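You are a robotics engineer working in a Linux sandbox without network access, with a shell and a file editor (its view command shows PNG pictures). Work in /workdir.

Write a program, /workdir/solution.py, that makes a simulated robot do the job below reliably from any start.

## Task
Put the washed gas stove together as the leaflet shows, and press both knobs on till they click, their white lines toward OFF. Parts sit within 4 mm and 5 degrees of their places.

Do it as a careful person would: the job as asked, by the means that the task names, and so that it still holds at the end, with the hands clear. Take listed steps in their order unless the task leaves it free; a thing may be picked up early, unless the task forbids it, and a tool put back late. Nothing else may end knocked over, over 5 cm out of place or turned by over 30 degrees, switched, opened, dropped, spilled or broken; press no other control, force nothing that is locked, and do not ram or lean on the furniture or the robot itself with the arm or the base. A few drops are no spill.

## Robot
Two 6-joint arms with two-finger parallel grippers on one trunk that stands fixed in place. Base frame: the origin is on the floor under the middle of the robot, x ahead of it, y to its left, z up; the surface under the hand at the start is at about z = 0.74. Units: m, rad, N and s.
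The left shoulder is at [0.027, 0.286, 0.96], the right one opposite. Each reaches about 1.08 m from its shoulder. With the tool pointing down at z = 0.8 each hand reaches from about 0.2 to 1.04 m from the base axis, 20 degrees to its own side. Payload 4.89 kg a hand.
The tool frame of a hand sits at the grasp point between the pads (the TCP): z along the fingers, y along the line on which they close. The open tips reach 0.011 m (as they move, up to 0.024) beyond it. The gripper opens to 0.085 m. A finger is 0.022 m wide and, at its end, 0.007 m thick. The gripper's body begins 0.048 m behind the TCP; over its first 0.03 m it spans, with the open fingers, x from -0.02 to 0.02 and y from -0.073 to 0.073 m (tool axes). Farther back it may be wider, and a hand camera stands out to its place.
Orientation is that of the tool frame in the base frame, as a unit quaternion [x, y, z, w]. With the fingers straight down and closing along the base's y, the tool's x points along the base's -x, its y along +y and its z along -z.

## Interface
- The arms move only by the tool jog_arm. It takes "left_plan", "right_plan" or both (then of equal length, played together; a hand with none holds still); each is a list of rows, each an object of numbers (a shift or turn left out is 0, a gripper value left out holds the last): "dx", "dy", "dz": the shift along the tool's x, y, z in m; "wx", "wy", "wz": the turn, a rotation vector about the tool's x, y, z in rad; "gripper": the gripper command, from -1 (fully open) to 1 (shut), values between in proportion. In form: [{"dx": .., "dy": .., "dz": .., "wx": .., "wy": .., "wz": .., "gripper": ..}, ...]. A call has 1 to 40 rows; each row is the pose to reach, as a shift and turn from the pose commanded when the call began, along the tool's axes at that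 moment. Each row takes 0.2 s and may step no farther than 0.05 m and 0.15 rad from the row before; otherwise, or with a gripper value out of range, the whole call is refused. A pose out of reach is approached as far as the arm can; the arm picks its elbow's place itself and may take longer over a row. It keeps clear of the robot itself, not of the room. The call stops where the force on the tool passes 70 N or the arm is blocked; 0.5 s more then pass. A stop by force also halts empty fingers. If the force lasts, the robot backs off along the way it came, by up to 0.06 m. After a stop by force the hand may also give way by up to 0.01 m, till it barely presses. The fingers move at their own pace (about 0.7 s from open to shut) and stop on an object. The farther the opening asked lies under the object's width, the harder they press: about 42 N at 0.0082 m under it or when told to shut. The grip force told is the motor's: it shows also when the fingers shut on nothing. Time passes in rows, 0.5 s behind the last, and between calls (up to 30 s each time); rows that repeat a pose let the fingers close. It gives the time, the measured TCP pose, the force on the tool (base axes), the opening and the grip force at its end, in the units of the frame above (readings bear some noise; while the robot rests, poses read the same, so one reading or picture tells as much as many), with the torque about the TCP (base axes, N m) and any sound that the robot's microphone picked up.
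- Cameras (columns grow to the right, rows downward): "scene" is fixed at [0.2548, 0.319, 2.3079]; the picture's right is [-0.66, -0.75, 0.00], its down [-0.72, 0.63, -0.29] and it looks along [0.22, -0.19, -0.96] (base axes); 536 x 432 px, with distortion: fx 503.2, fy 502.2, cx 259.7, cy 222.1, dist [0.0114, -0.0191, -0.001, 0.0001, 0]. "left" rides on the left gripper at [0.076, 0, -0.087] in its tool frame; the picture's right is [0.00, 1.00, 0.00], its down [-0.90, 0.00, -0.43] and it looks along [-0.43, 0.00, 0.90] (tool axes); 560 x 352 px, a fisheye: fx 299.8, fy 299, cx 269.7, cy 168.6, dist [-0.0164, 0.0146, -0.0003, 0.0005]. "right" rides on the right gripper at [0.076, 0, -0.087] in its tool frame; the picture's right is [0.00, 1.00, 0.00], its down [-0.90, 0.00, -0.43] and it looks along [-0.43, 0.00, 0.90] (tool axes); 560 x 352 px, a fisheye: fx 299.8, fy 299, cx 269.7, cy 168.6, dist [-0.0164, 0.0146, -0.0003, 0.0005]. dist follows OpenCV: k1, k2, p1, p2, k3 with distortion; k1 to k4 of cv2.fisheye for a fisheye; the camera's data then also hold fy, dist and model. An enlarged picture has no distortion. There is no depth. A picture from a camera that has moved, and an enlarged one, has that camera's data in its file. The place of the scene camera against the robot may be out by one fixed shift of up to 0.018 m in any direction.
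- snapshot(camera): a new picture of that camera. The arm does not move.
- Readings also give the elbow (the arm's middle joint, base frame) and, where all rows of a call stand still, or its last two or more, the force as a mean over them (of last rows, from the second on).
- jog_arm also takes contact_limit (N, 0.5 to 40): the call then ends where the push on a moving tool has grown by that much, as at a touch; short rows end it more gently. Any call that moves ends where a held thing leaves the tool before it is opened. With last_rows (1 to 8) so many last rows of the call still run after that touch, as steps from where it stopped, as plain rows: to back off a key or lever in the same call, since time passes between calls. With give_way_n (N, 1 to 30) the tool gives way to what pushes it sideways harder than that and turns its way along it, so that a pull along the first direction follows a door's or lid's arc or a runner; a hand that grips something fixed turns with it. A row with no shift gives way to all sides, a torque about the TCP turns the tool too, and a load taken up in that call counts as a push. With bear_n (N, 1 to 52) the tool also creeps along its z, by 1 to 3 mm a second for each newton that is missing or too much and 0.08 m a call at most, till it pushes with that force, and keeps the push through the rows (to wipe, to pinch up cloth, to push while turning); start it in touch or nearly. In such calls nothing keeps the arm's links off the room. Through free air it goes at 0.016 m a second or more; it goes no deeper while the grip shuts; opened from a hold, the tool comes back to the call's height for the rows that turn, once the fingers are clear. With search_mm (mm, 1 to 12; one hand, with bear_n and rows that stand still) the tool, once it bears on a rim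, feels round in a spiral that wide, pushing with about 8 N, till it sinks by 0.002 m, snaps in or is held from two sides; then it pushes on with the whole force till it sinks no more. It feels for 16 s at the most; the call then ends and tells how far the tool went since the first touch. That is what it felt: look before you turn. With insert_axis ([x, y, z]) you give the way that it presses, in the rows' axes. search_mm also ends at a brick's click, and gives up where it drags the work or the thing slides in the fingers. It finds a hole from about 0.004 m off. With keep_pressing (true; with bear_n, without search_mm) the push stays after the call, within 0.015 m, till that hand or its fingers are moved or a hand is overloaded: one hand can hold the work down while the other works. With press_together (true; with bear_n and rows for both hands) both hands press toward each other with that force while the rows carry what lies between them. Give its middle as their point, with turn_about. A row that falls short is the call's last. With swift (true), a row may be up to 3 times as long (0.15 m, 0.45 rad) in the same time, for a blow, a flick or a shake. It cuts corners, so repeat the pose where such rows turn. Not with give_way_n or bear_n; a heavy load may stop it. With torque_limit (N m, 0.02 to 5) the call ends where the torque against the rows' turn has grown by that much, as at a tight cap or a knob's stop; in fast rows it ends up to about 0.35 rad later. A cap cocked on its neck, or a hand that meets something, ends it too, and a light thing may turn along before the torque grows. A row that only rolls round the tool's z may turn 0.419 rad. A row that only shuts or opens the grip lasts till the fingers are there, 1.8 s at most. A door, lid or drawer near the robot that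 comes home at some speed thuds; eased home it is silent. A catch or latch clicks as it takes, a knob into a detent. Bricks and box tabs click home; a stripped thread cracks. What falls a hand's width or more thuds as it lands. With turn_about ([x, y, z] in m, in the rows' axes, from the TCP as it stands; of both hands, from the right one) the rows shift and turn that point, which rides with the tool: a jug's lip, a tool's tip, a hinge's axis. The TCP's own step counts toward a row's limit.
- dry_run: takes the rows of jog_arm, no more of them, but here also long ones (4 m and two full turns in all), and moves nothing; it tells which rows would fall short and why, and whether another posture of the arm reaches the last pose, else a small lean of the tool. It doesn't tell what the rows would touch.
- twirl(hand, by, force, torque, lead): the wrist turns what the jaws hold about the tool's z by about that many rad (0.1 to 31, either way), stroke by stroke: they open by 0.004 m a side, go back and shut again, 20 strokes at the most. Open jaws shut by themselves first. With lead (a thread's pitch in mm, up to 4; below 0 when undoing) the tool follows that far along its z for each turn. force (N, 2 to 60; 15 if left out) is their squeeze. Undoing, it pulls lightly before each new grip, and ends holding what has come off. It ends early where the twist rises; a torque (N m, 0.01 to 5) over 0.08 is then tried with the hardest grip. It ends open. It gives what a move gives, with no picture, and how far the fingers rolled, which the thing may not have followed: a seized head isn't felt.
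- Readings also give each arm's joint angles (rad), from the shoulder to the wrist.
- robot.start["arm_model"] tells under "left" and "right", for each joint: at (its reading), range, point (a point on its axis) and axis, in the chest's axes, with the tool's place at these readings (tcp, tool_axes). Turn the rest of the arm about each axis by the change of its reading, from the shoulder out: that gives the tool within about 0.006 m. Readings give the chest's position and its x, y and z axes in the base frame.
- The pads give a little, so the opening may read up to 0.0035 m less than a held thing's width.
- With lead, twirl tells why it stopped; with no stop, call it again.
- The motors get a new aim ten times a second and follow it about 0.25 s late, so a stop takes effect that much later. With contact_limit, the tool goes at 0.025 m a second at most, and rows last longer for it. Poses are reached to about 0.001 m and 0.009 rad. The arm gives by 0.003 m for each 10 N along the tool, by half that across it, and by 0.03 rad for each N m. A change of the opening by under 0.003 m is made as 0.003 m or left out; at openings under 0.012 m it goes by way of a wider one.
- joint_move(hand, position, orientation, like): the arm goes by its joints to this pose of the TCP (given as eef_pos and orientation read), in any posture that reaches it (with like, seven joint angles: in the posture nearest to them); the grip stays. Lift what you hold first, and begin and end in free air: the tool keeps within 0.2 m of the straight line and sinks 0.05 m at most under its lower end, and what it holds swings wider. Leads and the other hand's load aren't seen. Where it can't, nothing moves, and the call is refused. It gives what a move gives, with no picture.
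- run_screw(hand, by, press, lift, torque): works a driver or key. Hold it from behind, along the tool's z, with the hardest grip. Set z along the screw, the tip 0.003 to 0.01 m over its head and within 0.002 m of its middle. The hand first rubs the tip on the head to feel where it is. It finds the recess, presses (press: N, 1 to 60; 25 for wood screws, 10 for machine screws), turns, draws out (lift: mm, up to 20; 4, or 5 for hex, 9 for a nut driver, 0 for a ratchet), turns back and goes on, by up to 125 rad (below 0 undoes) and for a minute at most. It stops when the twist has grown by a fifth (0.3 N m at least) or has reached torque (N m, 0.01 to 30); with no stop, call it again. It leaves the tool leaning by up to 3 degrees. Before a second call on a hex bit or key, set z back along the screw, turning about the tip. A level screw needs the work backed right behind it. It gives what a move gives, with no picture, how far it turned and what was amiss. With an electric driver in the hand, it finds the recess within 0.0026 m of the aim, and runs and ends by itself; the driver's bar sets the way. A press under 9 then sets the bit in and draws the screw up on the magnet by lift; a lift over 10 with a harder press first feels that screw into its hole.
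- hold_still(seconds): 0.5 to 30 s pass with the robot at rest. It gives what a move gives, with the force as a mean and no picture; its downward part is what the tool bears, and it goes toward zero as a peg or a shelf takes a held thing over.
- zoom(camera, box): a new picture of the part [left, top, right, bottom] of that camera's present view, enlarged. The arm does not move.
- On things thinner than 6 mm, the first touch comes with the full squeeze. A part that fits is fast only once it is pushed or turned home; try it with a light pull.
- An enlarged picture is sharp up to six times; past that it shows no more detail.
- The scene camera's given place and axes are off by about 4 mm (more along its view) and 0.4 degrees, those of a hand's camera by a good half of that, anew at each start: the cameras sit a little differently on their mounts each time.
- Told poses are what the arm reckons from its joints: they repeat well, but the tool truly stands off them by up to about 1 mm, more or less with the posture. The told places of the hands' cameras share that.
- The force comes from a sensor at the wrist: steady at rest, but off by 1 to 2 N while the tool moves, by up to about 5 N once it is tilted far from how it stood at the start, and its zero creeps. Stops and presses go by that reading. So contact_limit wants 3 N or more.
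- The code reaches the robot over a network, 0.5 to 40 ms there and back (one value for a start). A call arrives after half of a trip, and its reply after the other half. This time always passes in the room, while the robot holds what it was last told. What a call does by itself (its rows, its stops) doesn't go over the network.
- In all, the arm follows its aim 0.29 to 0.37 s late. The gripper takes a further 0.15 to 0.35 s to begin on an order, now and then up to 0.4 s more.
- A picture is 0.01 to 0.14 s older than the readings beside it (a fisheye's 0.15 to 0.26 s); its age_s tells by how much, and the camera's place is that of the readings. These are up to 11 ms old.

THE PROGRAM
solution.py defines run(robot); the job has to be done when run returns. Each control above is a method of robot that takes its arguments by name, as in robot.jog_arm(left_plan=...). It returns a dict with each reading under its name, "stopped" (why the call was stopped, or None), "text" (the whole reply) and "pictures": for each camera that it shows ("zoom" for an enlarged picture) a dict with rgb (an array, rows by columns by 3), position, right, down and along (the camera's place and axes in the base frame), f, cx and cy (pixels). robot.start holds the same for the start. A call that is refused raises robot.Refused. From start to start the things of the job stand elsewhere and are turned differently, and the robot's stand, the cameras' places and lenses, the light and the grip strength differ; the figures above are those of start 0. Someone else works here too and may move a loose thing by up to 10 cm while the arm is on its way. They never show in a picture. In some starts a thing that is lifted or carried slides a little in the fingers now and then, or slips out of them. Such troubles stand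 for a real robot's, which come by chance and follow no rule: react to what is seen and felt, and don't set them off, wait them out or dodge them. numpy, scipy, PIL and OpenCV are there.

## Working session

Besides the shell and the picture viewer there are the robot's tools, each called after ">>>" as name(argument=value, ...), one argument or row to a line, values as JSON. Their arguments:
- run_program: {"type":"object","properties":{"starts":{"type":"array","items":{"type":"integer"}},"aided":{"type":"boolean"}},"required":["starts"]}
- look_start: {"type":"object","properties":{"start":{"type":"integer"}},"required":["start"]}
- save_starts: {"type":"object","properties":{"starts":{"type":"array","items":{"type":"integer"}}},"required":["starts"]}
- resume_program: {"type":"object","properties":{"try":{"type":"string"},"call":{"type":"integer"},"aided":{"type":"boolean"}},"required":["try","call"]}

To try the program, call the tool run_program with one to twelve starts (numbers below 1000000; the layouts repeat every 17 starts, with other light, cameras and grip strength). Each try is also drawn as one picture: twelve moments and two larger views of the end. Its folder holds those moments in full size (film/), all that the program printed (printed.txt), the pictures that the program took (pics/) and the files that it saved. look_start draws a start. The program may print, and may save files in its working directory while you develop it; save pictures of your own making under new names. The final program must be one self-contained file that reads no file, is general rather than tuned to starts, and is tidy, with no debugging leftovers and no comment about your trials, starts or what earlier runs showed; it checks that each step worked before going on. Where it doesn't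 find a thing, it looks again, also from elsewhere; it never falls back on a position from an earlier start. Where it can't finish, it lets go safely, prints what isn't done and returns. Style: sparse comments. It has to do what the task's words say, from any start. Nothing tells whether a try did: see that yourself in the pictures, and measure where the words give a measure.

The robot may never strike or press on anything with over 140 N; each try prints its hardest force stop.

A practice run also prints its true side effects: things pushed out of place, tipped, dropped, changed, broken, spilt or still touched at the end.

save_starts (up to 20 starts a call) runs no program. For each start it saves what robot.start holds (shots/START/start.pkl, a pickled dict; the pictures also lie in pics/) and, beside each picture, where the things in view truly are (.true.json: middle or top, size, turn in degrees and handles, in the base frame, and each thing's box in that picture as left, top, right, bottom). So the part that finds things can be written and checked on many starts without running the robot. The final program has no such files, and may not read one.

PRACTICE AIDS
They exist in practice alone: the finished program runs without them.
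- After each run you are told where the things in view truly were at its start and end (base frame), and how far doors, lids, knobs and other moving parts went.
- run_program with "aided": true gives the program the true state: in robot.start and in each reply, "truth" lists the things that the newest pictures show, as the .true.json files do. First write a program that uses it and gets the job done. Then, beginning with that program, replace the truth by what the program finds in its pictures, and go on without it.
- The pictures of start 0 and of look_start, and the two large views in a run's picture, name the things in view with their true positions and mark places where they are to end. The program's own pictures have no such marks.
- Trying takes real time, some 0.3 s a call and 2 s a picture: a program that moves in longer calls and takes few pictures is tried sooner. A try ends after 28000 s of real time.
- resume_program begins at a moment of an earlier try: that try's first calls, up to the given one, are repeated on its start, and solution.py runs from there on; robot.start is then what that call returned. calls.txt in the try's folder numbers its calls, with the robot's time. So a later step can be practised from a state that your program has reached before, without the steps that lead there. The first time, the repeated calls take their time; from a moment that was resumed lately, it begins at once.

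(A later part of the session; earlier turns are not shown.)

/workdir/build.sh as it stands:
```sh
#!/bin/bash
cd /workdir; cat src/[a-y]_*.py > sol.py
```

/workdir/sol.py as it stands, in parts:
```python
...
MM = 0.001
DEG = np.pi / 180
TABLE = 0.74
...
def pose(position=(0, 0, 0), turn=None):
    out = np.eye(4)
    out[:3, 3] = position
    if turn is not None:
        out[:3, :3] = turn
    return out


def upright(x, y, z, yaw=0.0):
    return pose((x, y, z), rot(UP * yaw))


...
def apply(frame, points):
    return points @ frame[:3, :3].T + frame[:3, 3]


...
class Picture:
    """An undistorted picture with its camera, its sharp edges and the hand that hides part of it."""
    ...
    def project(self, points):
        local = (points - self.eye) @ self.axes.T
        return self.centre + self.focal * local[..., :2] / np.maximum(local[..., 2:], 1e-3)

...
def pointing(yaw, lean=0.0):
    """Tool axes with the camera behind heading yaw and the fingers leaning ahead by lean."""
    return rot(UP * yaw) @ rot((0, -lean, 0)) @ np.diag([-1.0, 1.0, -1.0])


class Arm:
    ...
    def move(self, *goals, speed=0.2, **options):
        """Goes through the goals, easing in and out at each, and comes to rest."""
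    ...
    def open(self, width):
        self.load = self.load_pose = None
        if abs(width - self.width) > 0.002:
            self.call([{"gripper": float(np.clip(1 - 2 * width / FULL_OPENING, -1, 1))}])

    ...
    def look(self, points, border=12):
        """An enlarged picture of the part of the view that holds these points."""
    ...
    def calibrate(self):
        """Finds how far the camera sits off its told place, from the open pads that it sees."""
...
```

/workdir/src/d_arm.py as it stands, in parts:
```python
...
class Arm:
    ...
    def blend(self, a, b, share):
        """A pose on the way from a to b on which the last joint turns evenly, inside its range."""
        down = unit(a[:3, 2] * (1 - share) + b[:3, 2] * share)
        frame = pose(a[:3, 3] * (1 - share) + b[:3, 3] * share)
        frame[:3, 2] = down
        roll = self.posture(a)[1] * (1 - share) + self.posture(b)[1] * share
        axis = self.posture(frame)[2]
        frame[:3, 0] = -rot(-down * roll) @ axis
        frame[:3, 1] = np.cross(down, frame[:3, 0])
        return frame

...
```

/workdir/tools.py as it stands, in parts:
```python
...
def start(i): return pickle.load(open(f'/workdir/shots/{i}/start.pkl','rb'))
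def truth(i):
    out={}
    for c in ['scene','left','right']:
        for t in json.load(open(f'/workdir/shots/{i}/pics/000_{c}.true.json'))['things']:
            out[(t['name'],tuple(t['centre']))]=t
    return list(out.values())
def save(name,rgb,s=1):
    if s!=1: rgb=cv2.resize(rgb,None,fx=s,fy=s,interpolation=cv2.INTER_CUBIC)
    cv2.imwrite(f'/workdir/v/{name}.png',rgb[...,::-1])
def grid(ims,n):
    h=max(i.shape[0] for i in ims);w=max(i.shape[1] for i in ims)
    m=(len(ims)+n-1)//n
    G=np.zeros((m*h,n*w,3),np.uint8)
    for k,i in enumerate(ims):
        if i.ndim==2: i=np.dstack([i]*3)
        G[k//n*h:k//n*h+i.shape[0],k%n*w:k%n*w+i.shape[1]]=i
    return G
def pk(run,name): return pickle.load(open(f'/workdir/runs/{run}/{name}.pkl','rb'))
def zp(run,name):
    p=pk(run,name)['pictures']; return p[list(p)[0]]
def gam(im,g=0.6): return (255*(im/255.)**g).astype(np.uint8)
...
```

View /workdir/start0/pics/000_scene.png

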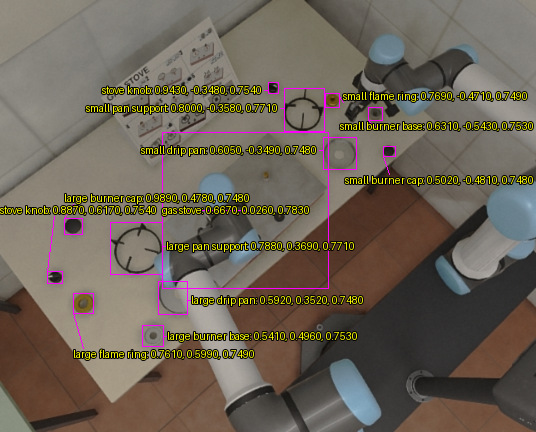

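```bash
cd /workdir && sed -i 's/rot(-down \* roll)/rot(down * roll)/' src/d_arm.py && ./build.sh && python3 t4.py && ls runs/003_start4 runs/005_start1 v | head -120 && python3 -c "
from tools import *
ims=[gam(zp('003_start4',n)['rgb']) for n in ['stove_all','stovea_obl','stovec_obl']]
save('a',grid(ims,3))
import glob,os
ns=sorted(os.path.basename(f)[:-4] for f in glob.glob('runs/003_start4/*L_obl.pkl'))
save('b',grid([cv2.resize(gam(zp('003_start4',n)['rgb']),(400,400)) for n in ns],3))
"
```

```text
0 left [ 0.0764  0.     -0.088 ] [-0.4317 -0.0025  0.902 ] 299.8 269.7 168.6 [560 352] -0.241 0.241 [ 0.2421 -0.1341  0.1     0.425   0.392 ] 0.0
0 right [ 0.0753  0.0002 -0.0875] [-0.4306 -0.002   0.9025] 299.8 269.7 168.6 [560 352] -0.181 -0.18 [0.2421 0.134  0.1001 0.425  0.392 ] 0.0
1 left [ 0.0761  0.0002 -0.0882] [-4.309e-01 -7.000e-04  9.025e-01] 299.8 269.7 168.6 [560 352] -0.335 0.333 [ 0.242  -0.1341  0.1     0.425   0.3919] 0.0
1 right [ 0.0753 -0.0002 -0.0873] [-4.313e-01 -4.000e-04  9.022e-01] 299.8 269.7 168.6 [560 352] -0.21 -0.209 [0.2421 0.134  0.1    0.425  0.392 ] 0.0
2 left [ 0.0761 -0.0001 -0.0883] [-4.319e-01  7.000e-04  9.019e-01] 299.8 269.7 168.6 [560 352] -0.241 0.241 [ 0.242 -0.134  0.1    0.425  0.392] 0.0
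2 right [ 0.075   0.0004 -0.0875] [-0.4316  0.001   0.9021] 299.8 269.7 168.6 [560 352] 0.053 0.054 [0.2421 0.134  0.1    0.425  0.392 ] 0.0
5 left [ 0.0759 -0.0001 -0.0882] [-0.428   0.0018  0.9038] 299.8 269.7 168.6 [560 352] -0.304 0.304 [ 0.242 -0.134  0.1    0.425  0.392] 0.0
5 right [ 0.0753  0.     -0.0876] [-4.283e-01  9.000e-04  9.036e-01] 299.8 269.7 168.6 [560 352] -0.136 -0.136 [0.2421 0.134  0.1    0.425  0.392 ] 0.0
9 left [ 0.0762 -0.0003 -0.0882] [-4.296e-01  7.000e-04  9.030e-01] 299.8 269.7 168.6 [560 352] -0.293 0.293 [ 0.242 -0.134  0.1    0.425  0.392] 0.0
9 right [ 0.0752 -0.0002 -0.0876] [-0.4291  0.0011  0.9033] 299.8 269.7 168.6 [560 352] -0.303 -0.304 [0.2421 0.1341 0.1    0.425  0.392 ] 0.0
-1 [ 0.59 -0.85  1.98] 0.5838079807514451
-0.5 [ 0.28 -0.88  2.07] 0.6460177452871961
0 [ 0.41 -0.88  1.81] 0.6243335598007025
0.5 [-0.25 -0.93  0.66] 0.6145814238650448
runs/003_start4:
calls.txt
film
film.png
large_burner_baseL_obl.pkl
large_burner_baseL_top.pkl
large_burner_capL_obl.pkl
large_burner_capL_top.pkl
large_drip_panL_obl.pkl
large_drip_panL_top.pkl
large_flame_ringL_obl.pkl
large_flame_ringL_top.pkl
large_pan_supportL_obl.pkl
large_pan_supportL_top.pkl
pics
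printed.txt
small_burner_baseR_obl.pkl
small_burner_baseR_top.pkl
small_burner_capR_obl.pkl
small_burner_capR_top.pkl
small_drip_panR_obl.pkl
small_drip_panR_top.pkl
small_flame_ringR_obl.pkl
small_flame_ringR_top.pkl
small_pan_supportR_obl.pkl
small_pan_supportR_top.pkl
solution.py
stove_all.pkl
stove_knobL_obl.pkl
stove_knobL_top.pkl
stove_knobR_obl.pkl
stove_knobR_top.pkl
stove_snap.pkl
stovea_obl.pkl
stovea_top.pkl
stoveb_obl.pkl
stoveb_top.pkl
stovec_obl.pkl
stovec_top.pkl
stoved_obl.pkl
stoved_top.pkl

runs/005_start1:
calls.txt
film
film.png
large_burner_baseL_hand.pkl
large_burner_baseL_s0.pkl
large_burner_baseL_s1.pkl
large_burner_capL_hand.pkl
large_burner_capL_s0.pkl
large_burner_capL_s1.pkl
large_drip_panL_hand.pkl
large_drip_panL_s0.pkl
large_drip_panL_s1.pkl
large_flame_ringL_hand.pkl
large_flame_ringL_s0.pkl
large_flame_ringL_s1.pkl
large_pan_supportL_hand.pkl
large_pan_supportL_s0.pkl
large_pan_supportL_s1.pkl
pics
printed.txt
small_burner_baseR_hand.pkl
small_burner_baseR_s0.pkl
small_burner_baseR_s1.pkl
small_burner_capR_hand.pkl
small_burner_capR_s0.pkl
small_burner_capR_s1.pkl
small_drip_panR_hand.pkl
small_drip_panR_s0.pkl
small_drip_panR_s1.pkl
small_flame_ringR_hand.pkl
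small_flame_ringR_s0.pkl
small_flame_ringR_s1.pkl
small_pan_supportR_hand.pkl
small_pan_supportR_s0.pkl
small_pan_supportR_s1.pkl
solution.py
stove_knobL_hand.pkl
stove_knobL_s0.pkl
stove_knobL_s1.pkl

v:
a.png
b.png
b1.png
b2.png
c.png
d.png
```

View /workdir/v/a.png

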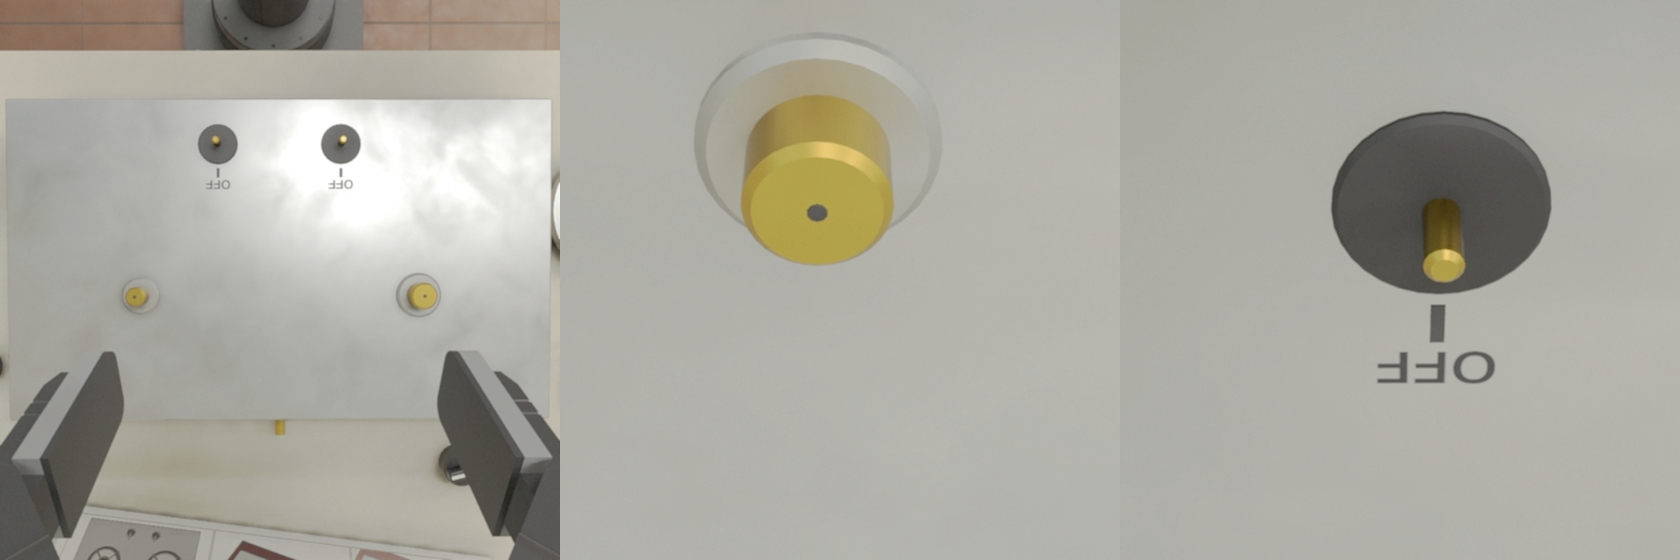

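View /workdir/v/b.png

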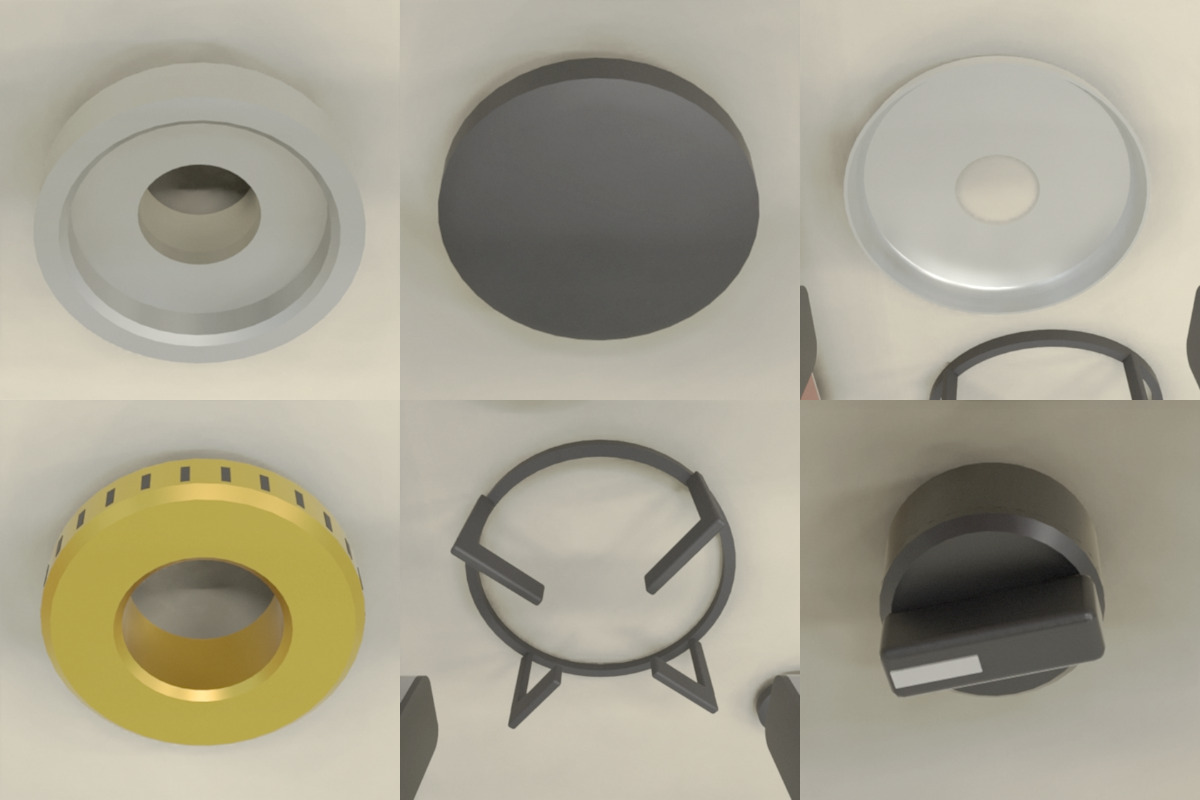

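```bash
cd /workdir && cat > t5.py <<'E'
from tools import *
from sol import *
import explib, glob
for i in range(17):
    T=truth(i); L=[t for t in T if 'leaf' in t['name'] or 'leaflet' in t['name']]; S=[t for t in T if 'gas' in t['name']][0]
    print(i,S['centre'][:2],S['yaw'],[(l['name'],l['centre'],l['size'],l['yaw']) for l in L])
print(sorted(glob.glob('runs/002_start1/*.pkl')))
E
python3 t5.py; python3 -c "
from tools import *
ims=[]
for i in [0,1,5,7,12,16]:
    ims.append(gam(start(i)['pictures']['left']['rgb'])[::-1,::-1]); 
save('a',grid(ims,3))"
```

```text
0 [0.667, 0.026] -87.0 []
1 [0.734, -0.068] -176.0 []
2 [0.578, 0.122] -92.0 []
3 [0.729, 0.095] -86.0 []
4 [0.642, 0.01] -90.0 []
5 [0.773, 0.071] 6.0 []
6 [0.695, -0.091] -88.0 []
7 [0.729, 0.09] 1.0 []
8 [0.645, 0.009] -88.0 []
9 [0.642, -0.04] -90.0 []
10 [0.781, 0.009] -90.0 []
11 [0.694, 0.091] -91.0 []
12 [0.736, -0.036] -90.0 []
13 [0.535, 0.067] -87.0 [('leaflet', [0.97, 0.081, 0.873], [0.42, 0.193, 0.265], -96.0)]
14 [0.603, 0.011] -88.0 []
15 [0.679, 0.04] -92.0 []
16 [0.769, 0.022] 0.0 []
['runs/002_start1/l0.pkl', 'runs/002_start1/l1.pkl', 'runs/002_start1/s00.pkl', 'runs/002_start1/s01.pkl', 'runs/002_start1/s02.pkl', 'runs/002_start1/s10.pkl', 'runs/002_start1/s11.pkl', 'runs/002_start1/s12.pkl', 'runs/002_start1/s20.pkl', 'runs/002_start1/s21.pkl', 'runs/002_start1/s22.pkl', 'runs/002_start1/z0.pkl']
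```

View /workdir/v/a.png

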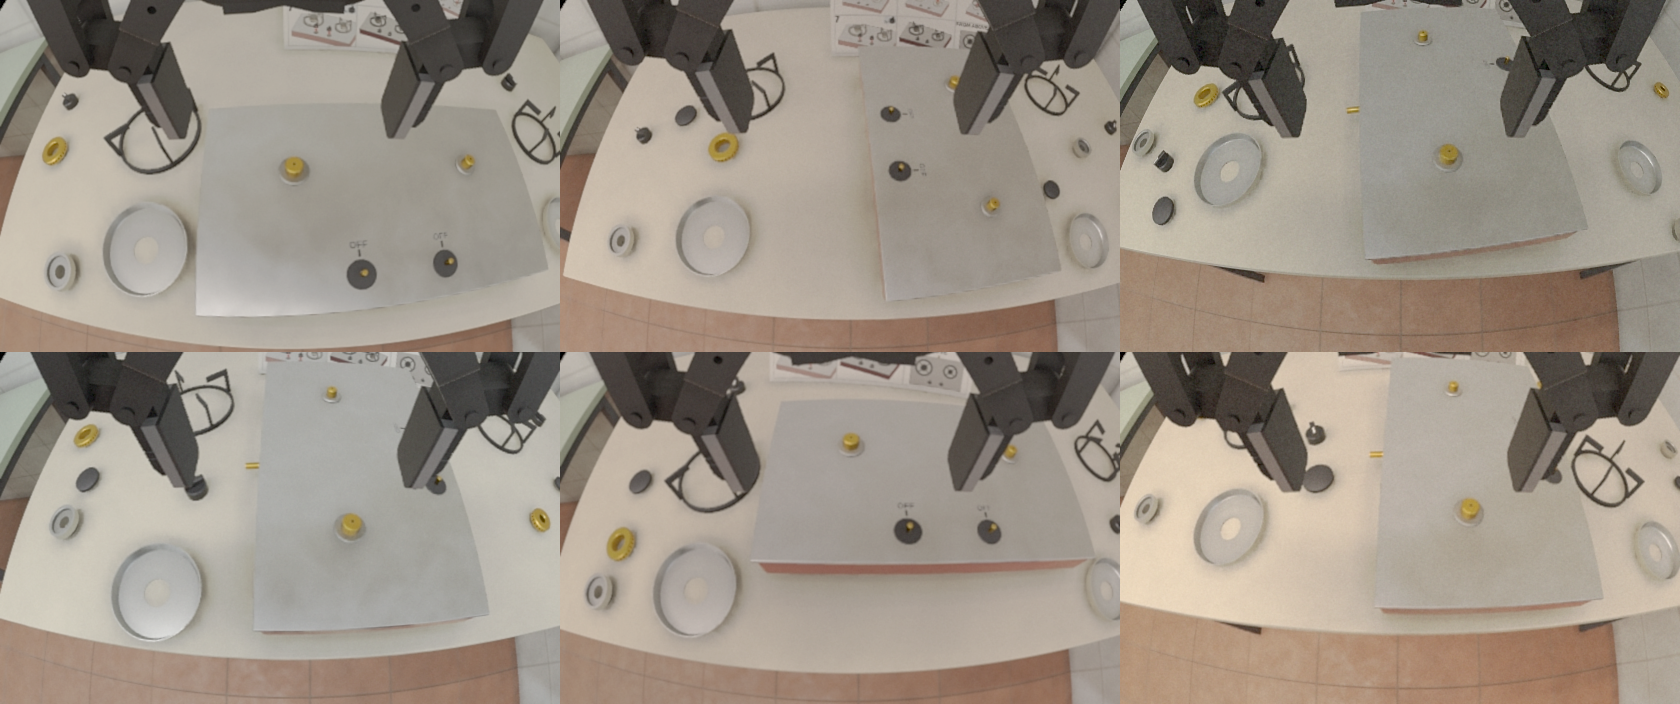

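```bash
cd /workdir && cat > dev_collect.py <<'E'

import pickle
class Spy:
    def __init__(s, robot): s.r=robot; s.start=robot.start; s.Refused=robot.Refused; s.truth={}; s.note(robot.start); s.last=None
    def note(s, rep):
        for t in rep.get('truth',[]) or []: s.truth[(t['name'],t['centre'][1]>0 if 'knob' in t['name'] else 0)]=t
        return rep
    def __getattr__(s,k):
        def f(**a):
            s.last=s.note(getattr(s.r,k)(**a)); return s.last
        return f
def run(robot):
    robot=Spy(robot); out=[]
    arms=[Arm(robot,s) for s in ('left','right')]
    def keep(arm,pts,tag):
        arm.look(pts); out.append(dict(tag=tag,side=arm.side,data=robot.last['pictures']['zoom'],tool=arm.tool,err=arm.lens_error.copy(),width=arm.width))
    def station(arm,x,y):
        arm.move(pose((x,y,1.07),pointing(0)),speed=0.24)
        for s in (1,-1):
            keep(arm,[(x+dx,y+s*dy,TABLE) for dx in (-0.13,0.24) for dy in (-0.06,0.36)],(x,y,s))
    for arm in arms:
        arm.move(pose((0.48,0.42*arm.outward,1.07),pointing(0)),speed=0.24)
        ok=arm.calibrate(); e1=arm.lens_error.copy(); out.append(dict(tag='cal',side=arm.side,data=robot.last['pictures']['zoom'],tool=arm.tool,err=np.zeros(3),width=arm.width))
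        print(arm.side,ok,np.round(e1*1000,2),np.round((arm.lens_at+e1)*1000,2),np.round((arm.tool-arm.aim)[:3,3]*1000,2))
    for arm in arms:
        for x in (0.48,0.68,0.87): station(arm,x,0.42*arm.outward)
        if arm.side=='left':
            for x in (0.76,0.52): station(arm,x,0.0)
            arm.move(pose((0.6,0,1.07),pointing(0,40*DEG)))
            keep(arm,[(x,y,z) for x,z in ((0.83,TABLE),(1.1,1.05)) for y in (-0.36,0.36)],'leaflet')
        arm.move(pose((0.45,0.45*arm.outward,1.07),pointing(0)),speed=0.24)
    pickle.dump(dict(shots=out,truth=list(robot.truth.values())),open('survey.pkl','wb'))
    print(arm.reading['time'])
E
cat sol.py dev_collect.py > solution.py
```

```text
(no output)
```

>>> run_program(
  starts=[0],
  aided=true,
)

```text
start 0: the program ran to its end; ended at 36 s after 32 calls; force stops 0; side effects: none; picture: runs/006_start0/film.png
truly, at the start (base frame, m): gas stove middle [0.667, 0.026, 0.783], turned -87.0 degrees; large drip pan middle [0.592, 0.352, 0.748], turned -90.0 degrees; large burner base middle [0.541, 0.496, 0.753], turned -100.0 degrees; large flame ring middle [0.761, 0.599, 0.749], turned -50.0 degrees; large burner cap middle [0.989, 0.478, 0.748], turned 75.0 degrees; large pan support middle [0.788, 0.369, 0.771], turned -101.0 degrees; small drip pan middle [0.605, -0.349, 0.748], turned -163.0 degrees; small burner base middle [0.631, -0.543, 0.753], turned 177.0 degrees; small flame ring middle [0.769, -0.471, 0.749], turned 113.0 degrees; small burner cap middle [0.502, -0.481, 0.748], turned -47.0 degrees; small pan support middle [0.8, -0.358, 0.771], turned -92.0 degrees; stove knob middle [0.887, 0.617, 0.754], turned -29.0 degrees; stove knob middle [0.943, -0.348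, 0.754], turned 105.0 degrees
truly, at the end (base frame, m): gas stove middle [0.667, 0.026, 0.783], turned -87.0 degrees; large drip pan middle [0.592, 0.352, 0.748], turned -90.0 degrees; large burner base middle [0.541, 0.496, 0.753], turned -100.0 degrees; large flame ring middle [0.761, 0.599, 0.749], turned -50.0 degrees; large burner cap middle [0.989, 0.478, 0.748], turned 75.0 degrees; large pan support middle [0.788, 0.369, 0.771], turned -101.0 degrees; small drip pan middle [0.605, -0.349, 0.748], turned -163.0 degrees; small burner base middle [0.631, -0.543, 0.753], turned 177.0 degrees; small flame ring middle [0.769, -0.471, 0.749], turned 113.0 degrees; small burner cap middle [0.502, -0.481, 0.748], turned -47.0 degrees; small pan support middle [0.8, -0.358, 0.771], turned -92.0 degrees; stove knob middle [0.887, 0.617, 0.754], turned -29.0 degrees; stove knob middle [0.943, -0.348, 0.754], turned 105.0 degrees
left True [ 2.04 -1.56 -2.69] [ 78.42  -1.56 -90.74] [-0.49  0.07 -0.42]
right True [1.42 1.8  0.68] [ 76.72   2.03 -86.82] [ 0.14  0.42 -0.14]
35.8
```

>>> run_program(
  starts=[1,2,3,4,5,6,7,8],
  aided=true,
)

```text
start 1: the program ran to its end; ended at 36 s after 32 calls; force stops 0; side effects: none; picture: runs/007_start1/film.png
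truly, at the start (base frame, m): gas stove middle [0.734, -0.068, 0.783], turned -176.0 degrees; large drip pan middle [0.589, 0.332, 0.748], turned -110.0 degrees; large burner base middle [0.562, 0.523, 0.753], turned 177.0 degrees; large flame ring middle [0.755, 0.341, 0.749], turned 149.0 degrees; large burner cap middle [0.838, 0.453, 0.748], turned 149.0 degrees; large pan support middle [0.895, 0.319, 0.771], turned -89.0 degrees; small drip pan middle [0.563, -0.34, 0.748], turned 82.0 degrees; small burner base middle [0.766, -0.395, 0.753], turned 117.0 degrees; small flame ring middle [0.548, -0.602, 0.749], turned 66.0 degrees; small burner cap middle [0.67, -0.272, 0.748], turned -10.0 degrees; small pan support middle [0.926, -0.365, 0.771], turned 103.0 degrees; stove knob middle [0.796, 0.553, 0.754], turned -22.0 degrees; stove knob middle [0.844, -0.559, 0.754], turned 45.0 degrees
truly, at the end (base frame, m): gas stove middle [0.734, -0.068, 0.783], turned -176.0 degrees; large drip pan middle [0.589, 0.332, 0.748], turned -110.0 degrees; large burner base middle [0.562, 0.523, 0.753], turned 177.0 degrees; large flame ring middle [0.755, 0.341, 0.749], turned 149.0 degrees; large burner cap middle [0.838, 0.453, 0.748], turned 149.0 degrees; large pan support middle [0.895, 0.319, 0.771], turned -89.0 degrees; small drip pan middle [0.563, -0.34, 0.748], turned 82.0 degrees; small burner base middle [0.766, -0.395, 0.753], turned 117.0 degrees; small flame ring middle [0.548, -0.602, 0.749], turned 66.0 degrees; small burner cap middle [0.67, -0.272, 0.748], turned -10.0 degrees; small pan support middle [0.926, -0.365, 0.771], turned 103.0 degrees; stove knob middle [0.796, 0.553, 0.754], turned -22.0 degrees; stove knob middle [0.844, -0.559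, 0.754], turned 45.0 degrees
left True [-0.36  1.77  4.5 ] [ 75.74   1.97 -83.7 ] [-0.21  0.35 -0.21]
right True [ 2.47 -0.85 -4.87] [ 77.77  -1.02 -92.17] [ 0.07  0.   -0.42]
35.5

start 2: the program ran to its end; ended at 38 s after 32 calls; force stops 0; side effects: none; picture: runs/007_start2/film.png
truly, at the start (base frame, m): gas stove middle [0.578, 0.122, 0.783], turned -92.0 degrees; large drip pan middle [0.535, 0.469, 0.748], turned -88.0 degrees; large burner base middle [0.435, 0.64, 0.753], turned -93.0 degrees; large flame ring middle [0.751, 0.636, 0.749], turned -149.0 degrees; large burner cap middle [0.556, 0.714, 0.748], turned -117.0 degrees; large pan support middle [0.708, 0.458, 0.771], turned -86.0 degrees; small drip pan middle [0.634, -0.266, 0.748], turned -66.0 degrees; small burner base middle [0.43, -0.494, 0.753], turned 26.0 degrees; small flame ring middle [0.749, -0.303, 0.749], turned -100.0 degrees; small burner cap middle [0.844, -0.351, 0.748], turned -99.0 degrees; small pan support middle [0.851, -0.177, 0.771], turned -75.0 degrees; stove knob middle [0.529, 0.637, 0.754], turned 57.0 degrees; stove knob middle [0.692, -0.459, 0.754], turned 120.0 degrees
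truly, at the end (base frame, m): gas stove middle [0.578, 0.122, 0.783], turned -92.0 degrees; large drip pan middle [0.535, 0.469, 0.748], turned -88.0 degrees; large burner base middle [0.435, 0.64, 0.753], turned -93.0 degrees; large flame ring middle [0.751, 0.636, 0.749], turned -149.0 degrees; large burner cap middle [0.556, 0.714, 0.748], turned -117.0 degrees; large pan support middle [0.708, 0.458, 0.771], turned -86.0 degrees; small drip pan middle [0.634, -0.266, 0.748], turned -66.0 degrees; small burner base middle [0.43, -0.494, 0.753], turned 26.0 degrees; small flame ring middle [0.749, -0.303, 0.749], turned -100.0 degrees; small burner cap middle [0.844, -0.351, 0.748], turned -99.0 degrees; small pan support middle [0.851, -0.177, 0.771], turned -75.0 degrees; stove knob middle [0.529, 0.637, 0.754], turned 57.0 degrees; stove knob middle [0.692, -0.459, 0.754], turned 120.0 degrees
left True [ 2.26 -0.14 -0.85] [ 78.36  -0.24 -89.15] [ 0.07  0.   -0.07]
right True [-0.03 -0.45  0.54] [ 7.499e+01 -5.000e-02 -8.691e+01] [ 0.    0.21 -0.14]
37.7

start 3: the program ran to its end; ended at 37 s after 32 calls; force stops 0; side effects: none; picture: runs/007_start3/film.png
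truly, at the start (base frame, m): gas stove middle [0.729, 0.095, 0.783], turned -86.0 degrees; large drip pan middle [0.692, 0.554, 0.748], turned -170.0 degrees; large burner base middle [0.54, 0.544, 0.753], turned 36.0 degrees; large flame ring middle [0.624, 0.706, 0.749], turned -6.0 degrees; large burner cap middle [0.793, 0.736, 0.748], turned -117.0 degrees; large pan support middle [0.891, 0.493, 0.771], turned -100.0 degrees; small drip pan middle [0.538, -0.251, 0.748], turned -87.0 degrees; small burner base middle [0.489, -0.416, 0.753], turned 47.0 degrees; small flame ring middle [0.722, -0.295, 0.749], turned 124.0 degrees; small burner cap middle [0.683, -0.217, 0.748], turned 62.0 degrees; small pan support middle [0.867, -0.354, 0.771], turned 179.0 degrees; stove knob middle [0.919, 0.644, 0.754], turned 45.0 degrees; stove knob middle [0.857, -0.223, 0.754], turned -101.0 degrees
truly, at the end (base frame, m): gas stove middle [0.729, 0.095, 0.783], turned -86.0 degrees; large drip pan middle [0.692, 0.554, 0.748], turned -170.0 degrees; large burner base middle [0.54, 0.544, 0.753], turned 36.0 degrees; large flame ring middle [0.624, 0.706, 0.749], turned -6.0 degrees; large burner cap middle [0.793, 0.736, 0.748], turned -117.0 degrees; large pan support middle [0.891, 0.493, 0.771], turned -100.0 degrees; small drip pan middle [0.538, -0.251, 0.748], turned -87.0 degrees; small burner base middle [0.489, -0.416, 0.753], turned 47.0 degrees; small flame ring middle [0.722, -0.295, 0.749], turned 124.0 degrees; small burner cap middle [0.683, -0.217, 0.748], turned 62.0 degrees; small pan support middle [0.867, -0.354, 0.771], turned 179.0 degrees; stove knob middle [0.919, 0.644, 0.754], turned 45.0 degrees; stove knob middle [0.857, -0.223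, 0.754], turned -101.0 degrees
left True [-1.38  0.94 -0.11] [ 74.64   0.64 -88.56] [ 0.    0.   -0.14]
right True [0.86 2.07 4.5 ] [ 75.96   2.37 -83.2 ] [ 0.14  0.56 -0.07]
36.6

start 4: the program ran to its end; ended at 36 s after 32 calls; force stops 0; side effects: none; picture: runs/007_start4/film.png
truly, at the start (base frame, m): gas stove middle [0.642, 0.01, 0.783], turned -90.0 degrees; large drip pan middle [0.582, 0.343, 0.748], turned 90.0 degrees; large burner base middle [0.492, 0.49, 0.753], turned -172.0 degrees; large flame ring middle [0.608, 0.576, 0.749], turned 93.0 degrees; large burner cap middle [0.854, 0.507, 0.748], turned 92.0 degrees; large pan support middle [0.754, 0.374, 0.771], turned 97.0 degrees; small drip pan middle [0.545, -0.326, 0.748], turned -52.0 degrees; small burner base middle [0.469, -0.513, 0.753], turned -177.0 degrees; small flame ring middle [0.681, -0.539, 0.749], turned 108.0 degrees; small burner cap middle [0.732, -0.282, 0.748], turned -154.0 degrees; small pan support middle [0.893, -0.34, 0.771], turned 176.0 degrees; stove knob middle [0.832, 0.188, 0.754], turned -166.0 degrees; stove knob middle [0.594, -0.535, 0.754], turned -68.0 degrees
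truly, at the end (base frame, m): gas stove middle [0.642, 0.01, 0.783], turned -90.0 degrees; large drip pan middle [0.582, 0.343, 0.748], turned 90.0 degrees; large burner base middle [0.492, 0.49, 0.753], turned -172.0 degrees; large flame ring middle [0.608, 0.576, 0.749], turned 93.0 degrees; large burner cap middle [0.854, 0.507, 0.748], turned 92.0 degrees; large pan support middle [0.754, 0.374, 0.771], turned 97.0 degrees; small drip pan middle [0.545, -0.326, 0.748], turned -52.0 degrees; small burner base middle [0.469, -0.513, 0.753], turned -177.0 degrees; small flame ring middle [0.681, -0.539, 0.749], turned 108.0 degrees; small burner cap middle [0.732, -0.282, 0.748], turned -154.0 degrees; small pan support middle [0.893, -0.34, 0.771], turned 176.0 degrees; stove knob middle [0.832, 0.188, 0.754], turned -166.0 degrees; stove knob middle [0.594, -0.535, 0.754], turned -68.0 degrees
left True [ 0.7  -0.27  0.19] [ 76.73  -0.32 -88.06] [-0.42  0.14 -0.35]
right True [-1.92  2.58  2.32] [ 73.28   2.31 -85.18] [0.14 0.   0.  ]
36.5

start 5: the program ran to its end; ended at 36 s after 32 calls; force stops 0; side effects: none; picture: runs/007_start5/film.png
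truly, at the start (base frame, m): gas stove middle [0.773, 0.071, 0.783], turned 6.0 degrees; large drip pan middle [0.675, 0.422, 0.748], turned -101.0 degrees; large burner base middle [0.738, 0.68, 0.753], turned 71.0 degrees; large flame ring middle [0.85, 0.545, 0.749], turned -2.0 degrees; large burner cap middle [0.596, 0.549, 0.748], turned 96.0 degrees; large pan support middle [0.854, 0.395, 0.771], turned -90.0 degrees; small drip pan middle [0.68, -0.293, 0.748], turned -47.0 degrees; small burner base middle [0.553, -0.362, 0.753], turned 97.0 degrees; small flame ring middle [0.902, -0.495, 0.749], turned -9.0 degrees; small burner cap middle [0.9, -0.152, 0.748], turned 54.0 degrees; small pan support middle [0.939, -0.329, 0.771], turned 27.0 degrees; stove knob middle [0.693, 0.59, 0.754], turned 57.0 degrees; stove knob middle [0.579, -0.551, 0.754], turned 10.0 degrees
truly, at the end (base frame, m): gas stove middle [0.773, 0.071, 0.783], turned 6.0 degrees; large drip pan middle [0.675, 0.422, 0.748], turned -101.0 degrees; large burner base middle [0.738, 0.68, 0.753], turned 71.0 degrees; large flame ring middle [0.85, 0.545, 0.749], turned -2.0 degrees; large burner cap middle [0.596, 0.549, 0.748], turned 96.0 degrees; large pan support middle [0.854, 0.395, 0.771], turned -90.0 degrees; small drip pan middle [0.68, -0.293, 0.748], turned -47.0 degrees; small burner base middle [0.553, -0.362, 0.753], turned 97.0 degrees; small flame ring middle [0.902, -0.495, 0.749], turned -9.0 degrees; small burner cap middle [0.9, -0.152, 0.748], turned 54.0 degrees; small pan support middle [0.939, -0.329, 0.771], turned 27.0 degrees; stove knob middle [0.693, 0.59, 0.754], turned 57.0 degrees; stove knob middle [0.579, -0.551, 0.754], turned 10.0 degrees
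left True [ 0.41 -3.18  0.87] [ 76.33  -3.25 -87.28] [ 0.21 -0.07  0.14]
right True [ 1.85  1.27 -1.1 ] [ 77.15   1.27 -88.7 ] [ 0.07 -0.07  0.  ]
35.8

start 6: the program ran to its end; ended at 36 s after 32 calls; force stops 0; side effects: none; picture: runs/007_start6/film.png
truly, at the start (base frame, m): gas stove middle [0.695, -0.091, 0.783], turned -88.0 degrees; large drip pan middle [0.664, 0.251, 0.748], turned -91.0 degrees; large burner base middle [0.567, 0.435, 0.753], turned 107.0 degrees; large flame ring middle [0.834, 0.526, 0.749], turned 128.0 degrees; large burner cap middle [0.877, 0.431, 0.748], turned -114.0 degrees; large pan support middle [0.872, 0.256, 0.771], turned -82.0 degrees; small drip pan middle [0.665, -0.441, 0.748], turned 60.0 degrees; small burner base middle [0.584, -0.57, 0.753], turned 141.0 degrees; small flame ring middle [0.678, -0.62, 0.749], turned 32.0 degrees; small burner cap middle [0.861, -0.697, 0.748], turned -179.0 degrees; small pan support middle [0.823, -0.467, 0.771], turned -179.0 degrees; stove knob middle [0.669, 0.389, 0.754], turned 146.0 degrees; stove knob middle [0.911, -0.279, 0.754], turned -26.0 degrees
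truly, at the end (base frame, m): gas stove middle [0.695, -0.091, 0.783], turned -88.0 degrees; large drip pan middle [0.664, 0.251, 0.748], turned -91.0 degrees; large burner base middle [0.567, 0.435, 0.753], turned 107.0 degrees; large flame ring middle [0.834, 0.526, 0.749], turned 128.0 degrees; large burner cap middle [0.877, 0.431, 0.748], turned -114.0 degrees; large pan support middle [0.872, 0.256, 0.771], turned -82.0 degrees; small drip pan middle [0.665, -0.441, 0.748], turned 60.0 degrees; small burner base middle [0.584, -0.57, 0.753], turned 141.0 degrees; small flame ring middle [0.678, -0.62, 0.749], turned 32.0 degrees; small burner cap middle [0.861, -0.697, 0.748], turned -179.0 degrees; small pan support middle [0.823, -0.467, 0.771], turned -179.0 degrees; stove knob middle [0.669, 0.389, 0.754], turned 146.0 degrees; stove knob middle [0.911, -0.279, 0.754], turned -26.0 degrees
left True [-0.44  1.71  5.32] [ 76.06   1.21 -83.08] [-0.49  0.14 -0.35]
right True [ 1.44 -0.47  3.62] [ 76.84  -0.75 -83.98] [-0.21 -0.35 -0.21]
36.0

start 7: the program ran to its end; ended at 37 s after 32 calls; force stops 0; side effects: none; picture: runs/007_start7/film.png
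truly, at the start (base frame, m): gas stove middle [0.729, 0.09, 0.783], turned 1.0 degrees; large drip pan middle [0.548, 0.354, 0.748], turned 28.0 degrees; large burner base middle [0.65, 0.553, 0.753], turned -44.0 degrees; large flame ring middle [0.859, 0.601, 0.749], turned 20.0 degrees; large burner cap middle [0.742, 0.541, 0.748], turned 73.0 degrees; large pan support middle [0.904, 0.357, 0.771], turned 81.0 degrees; small drip pan middle [0.588, -0.447, 0.748], turned -80.0 degrees; small burner base middle [0.635, -0.597, 0.753], turned 116.0 degrees; small flame ring middle [0.661, -0.28, 0.749], turned -46.0 degrees; small burner cap middle [0.752, -0.406, 0.748], turned -29.0 degrees; small pan support middle [0.887, -0.283, 0.771], turned -71.0 degrees; stove knob middle [0.71, 0.317, 0.754], turned 30.0 degrees; stove knob middle [0.961, -0.459, 0.754], turned -60.0 degrees
truly, at the end (base frame, m): gas stove middle [0.729, 0.09, 0.783], turned 1.0 degrees; large drip pan middle [0.548, 0.354, 0.748], turned 28.0 degrees; large burner base middle [0.65, 0.553, 0.753], turned -44.0 degrees; large flame ring middle [0.859, 0.601, 0.749], turned 20.0 degrees; large burner cap middle [0.742, 0.541, 0.748], turned 73.0 degrees; large pan support middle [0.904, 0.357, 0.771], turned 81.0 degrees; small drip pan middle [0.588, -0.447, 0.748], turned -80.0 degrees; small burner base middle [0.635, -0.597, 0.753], turned 116.0 degrees; small flame ring middle [0.661, -0.28, 0.749], turned -46.0 degrees; small burner cap middle [0.752, -0.406, 0.748], turned -29.0 degrees; small pan support middle [0.887, -0.283, 0.771], turned -71.0 degrees; stove knob middle [0.71, 0.317, 0.754], turned 30.0 degrees; stove knob middle [0.961, -0.459, 0.754], turned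 -60.0 degrees
left True [-1.13  3.48  3.96] [ 74.9    3.18 -84.3 ] [-0.21 -0.35 -0.21]
right True [-1.69  0.21  2.96] [ 73.21   0.23 -84.64] [ 0.14 -0.14  0.14]
37.0

start 8: the program ran to its end; ended at 36 s after 32 calls; force stops 0; side effects: none; picture: runs/007_start8/film.png
truly, at the start (base frame, m): gas stove middle [0.645, 0.009, 0.783], turned -88.0 degrees; large drip pan middle [0.533, 0.338, 0.748], turned 172.0 degrees; large burner base middle [0.524, 0.512, 0.753], turned 175.0 degrees; large flame ring middle [0.609, 0.495, 0.749], turned -107.0 degrees; large burner cap middle [0.634, 0.617, 0.748], turned 158.0 degrees; large pan support middle [0.843, 0.369, 0.771], turned -102.0 degrees; small drip pan middle [0.575, -0.359, 0.748], turned -84.0 degrees; small burner base middle [0.512, -0.466, 0.753], turned 171.0 degrees; small flame ring middle [0.933, -0.378, 0.749], turned 26.0 degrees; small burner cap middle [0.588, -0.488, 0.748], turned -155.0 degrees; small pan support middle [0.735, -0.353, 0.771], turned 71.0 degrees; stove knob middle [0.912, 0.57, 0.754], turned 1.0 degrees; stove knob middle [0.801, -0.494, 0.754], turned -57.0 degrees
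truly, at the end (base frame, m): gas stove middle [0.645, 0.009, 0.783], turned -88.0 degrees; large drip pan middle [0.533, 0.338, 0.748], turned 172.0 degrees; large burner base middle [0.524, 0.512, 0.753], turned 175.0 degrees; large flame ring middle [0.609, 0.495, 0.749], turned -107.0 degrees; large burner cap middle [0.634, 0.617, 0.748], turned 158.0 degrees; large pan support middle [0.843, 0.369, 0.771], turned -102.0 degrees; small drip pan middle [0.575, -0.359, 0.748], turned -84.0 degrees; small burner base middle [0.512, -0.466, 0.753], turned 171.0 degrees; small flame ring middle [0.933, -0.378, 0.749], turned 26.0 degrees; small burner cap middle [0.588, -0.488, 0.748], turned -155.0 degrees; small pan support middle [0.735, -0.353, 0.771], turned 71.0 degrees; stove knob middle [0.912, 0.57, 0.754], turned 1.0 degrees; stove knob middle [0.801, -0.494, 0.754], turned -57.0 degrees
left True [-0.11 -0.81  0.11] [ 76.29  -0.81 -88.19] [-0.28  0.14 -0.35]
right True [-0.05 -0.01  2.51] [ 75.27  -0.27 -85.64] [ 0.07 -0.28 -0.14]
36.3
```

```bash
cd /workdir && python3 -c "
from tools import *
d=pk('006_start0','survey')
print([(t['name'],t['centre'],t['yaw']) for t in d['truth'] if 'leaf' in t['name']])
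save('a',grid([cv2.resize(gam(s['data']['rgb']),None,fx=.6,fy=.6,interpolation=cv2.INTER_AREA) for s in d['shots']],5))
print([(s['tag'],s['data']['rgb'].shape,round(s['data']['f'])) for s in d['shots']])"
```

```text
[('leaflet', [1.088, -0.046, 0.873], -88.0)]
[('cal', (560, 560, 3), 379), ('cal', (560, 560, 3), 374), ((0.48, 0.42, 1), (560, 560, 3), 401), ((0.48, 0.42, -1), (560, 560, 3), 404), ((0.68, 0.42, 1), (560, 560, 3), 404), ((0.68, 0.42, -1), (560, 560, 3), 402), ((0.87, 0.42, 1), (560, 560, 3), 402), ((0.87, 0.42, -1), (560, 560, 3), 406), ((0.76, 0.0, 1), (560, 560, 3), 403), ((0.76, 0.0, -1), (560, 560, 3), 402), ((0.52, 0.0, 1), (560, 560, 3), 403), ((0.52, 0.0, -1), (560, 560, 3), 404), ('leaflet', (560, 560, 3), 313), ((0.48, -0.42, 1), (560, 560, 3), 402), ((0.48, -0.42, -1), (560, 560, 3), 402), ((0.68, -0.42, 1), (560, 560, 3), 403), ((0.68, -0.42, -1), (560, 560, 3), 401), ((0.87, -0.42, 1), (560, 560, 3), 401), ((0.87, -0.42, -1), (560, 560, 3), 404)]
```

View /workdir/v/a.png

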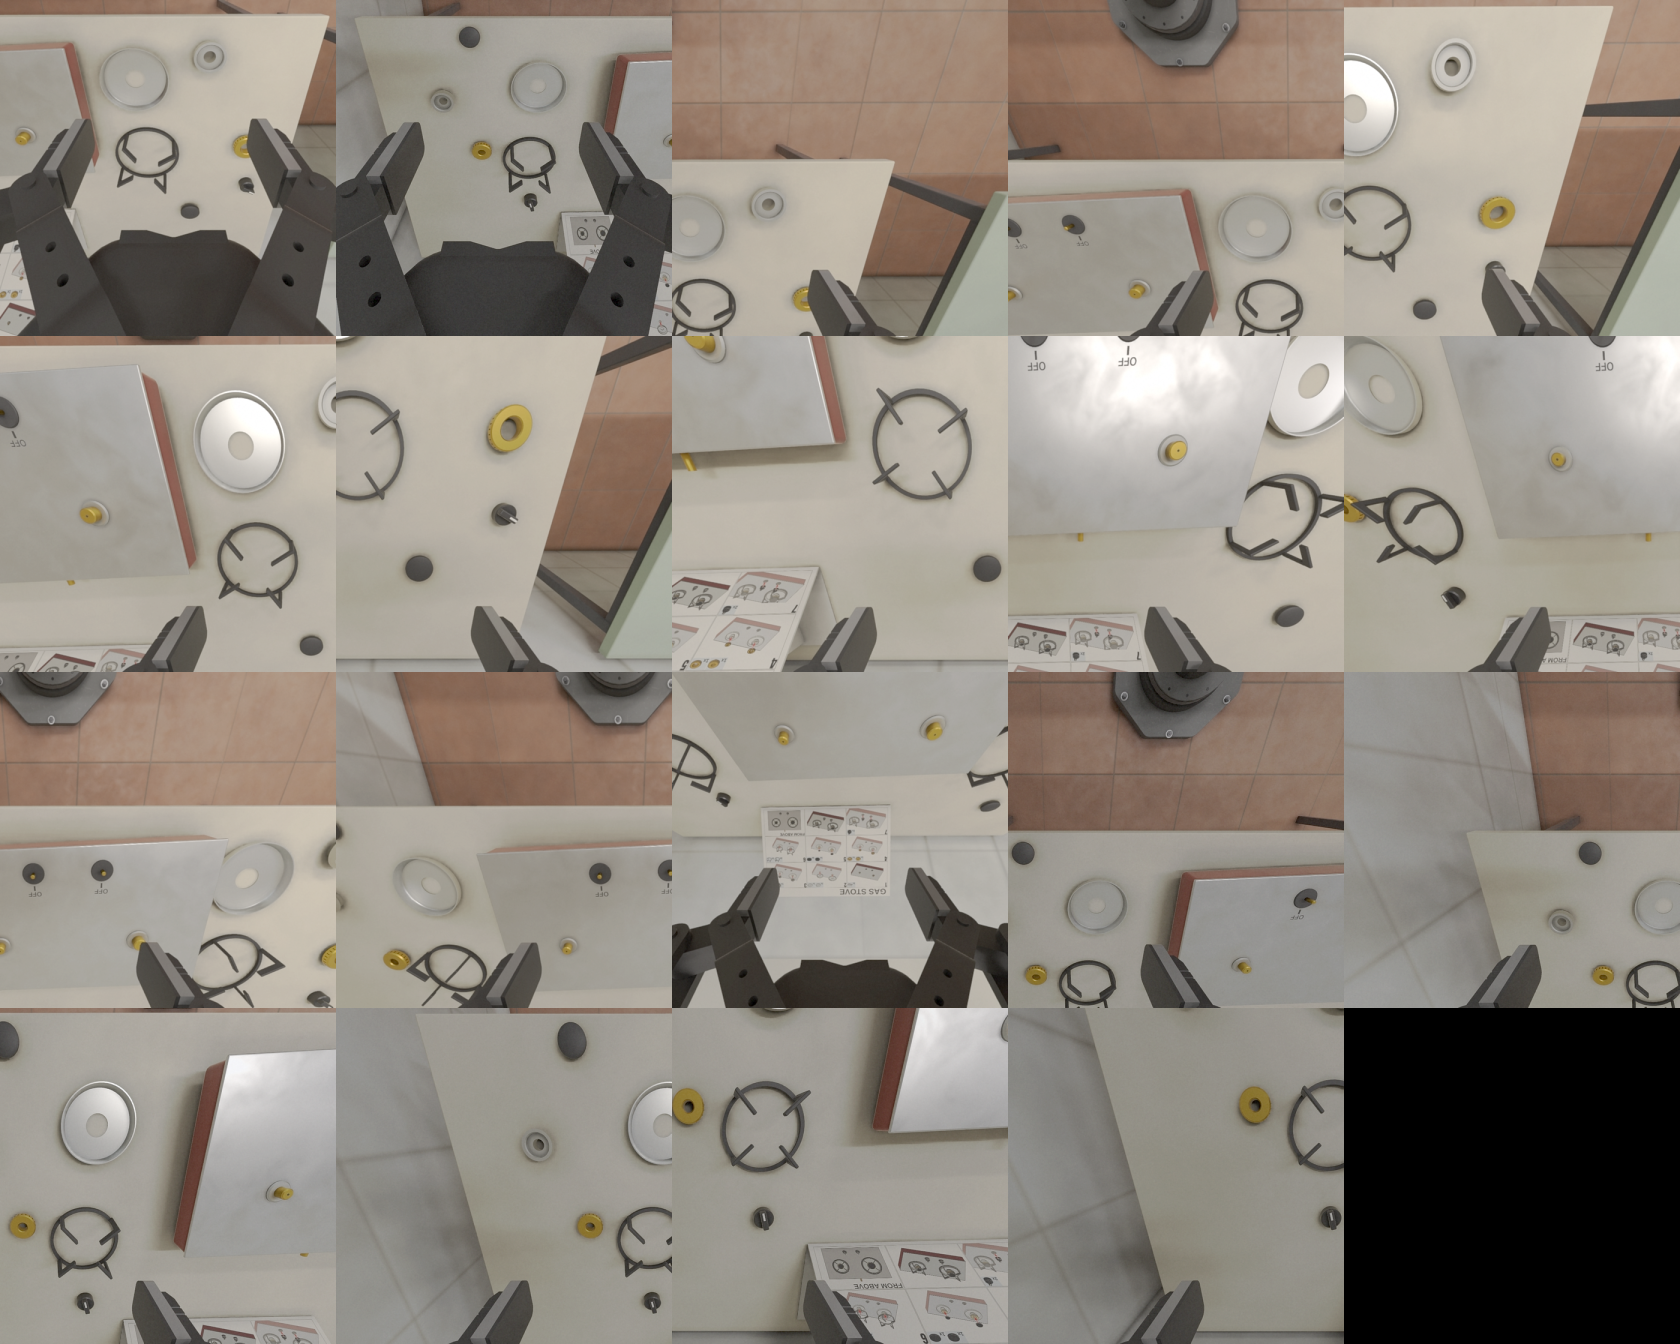

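```bash
cd /workdir && cat > t5.py <<'E'
from tools import *
from sol import *
import glob
ims=[]
for run in ['006_start0']+['007_start%d'%i for i in range(1,9)]:
    d=pk(run,'survey'); L=[t for t in d['truth'] if 'leaf' in t['name']][0]
    print(run,L['centre'],L['size'],L['yaw'])
    F=upright(L['centre'][0],L['centre'][1],TABLE,L['yaw']*DEG)
    s=[s for s in d['shots'] if s['tag']=='leaflet'][0]
    p=Picture(s['data'],s['tool'][:3,:3]@s['err'])
    th=25*DEG
    u,v=np.meshgrid(np.arange(-240,240),np.arange(320,-20,-1))
    P=apply(F,np.c_[u.ravel(),-94+v.ravel()*np.sin(th),v.ravel()*np.cos(th)]*MM)
    q=p.project(P).astype(np.float32).reshape(u.shape+(2,))
    im=gam(cv2.remap(p.rgb,q[...,0],q[...,1],cv2.INTER_CUBIC))
    for x in (30,450): im[::4,x]=(255,0,0)
    for y in (320,320-290): im[y,::4]=(255,0,0)
    ims.append(im)
save('a',grid(ims,3))
E
python3 t5.py
```

```text
006_start0 [1.088, -0.046, 0.873] [0.42, 0.193, 0.265] -88.0
007_start1 [1.097, -0.056, 0.873] [0.42, 0.193, 0.265] -89.0
007_start2 [0.954, 0.185, 0.873] [0.42, 0.193, 0.265] -96.0
007_start3 [1.075, 0.04, 0.873] [0.42, 0.193, 0.265] -86.0
007_start4 [0.995, 0.0, 0.873] [0.42, 0.193, 0.265] -98.0Traceback (most recent call last):
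  File "/workdir/t5.py", line 6, in <module>
    d=pk(run,'survey'); L=[t for t in d['truth'] if 'leaf' in t['name']][0]
                          ~~~~~~~~~~~~~~~~~~~~~~~~~~~~~~~~~~~~~~~~~~~~~~^^^
IndexError: list index out of range
```

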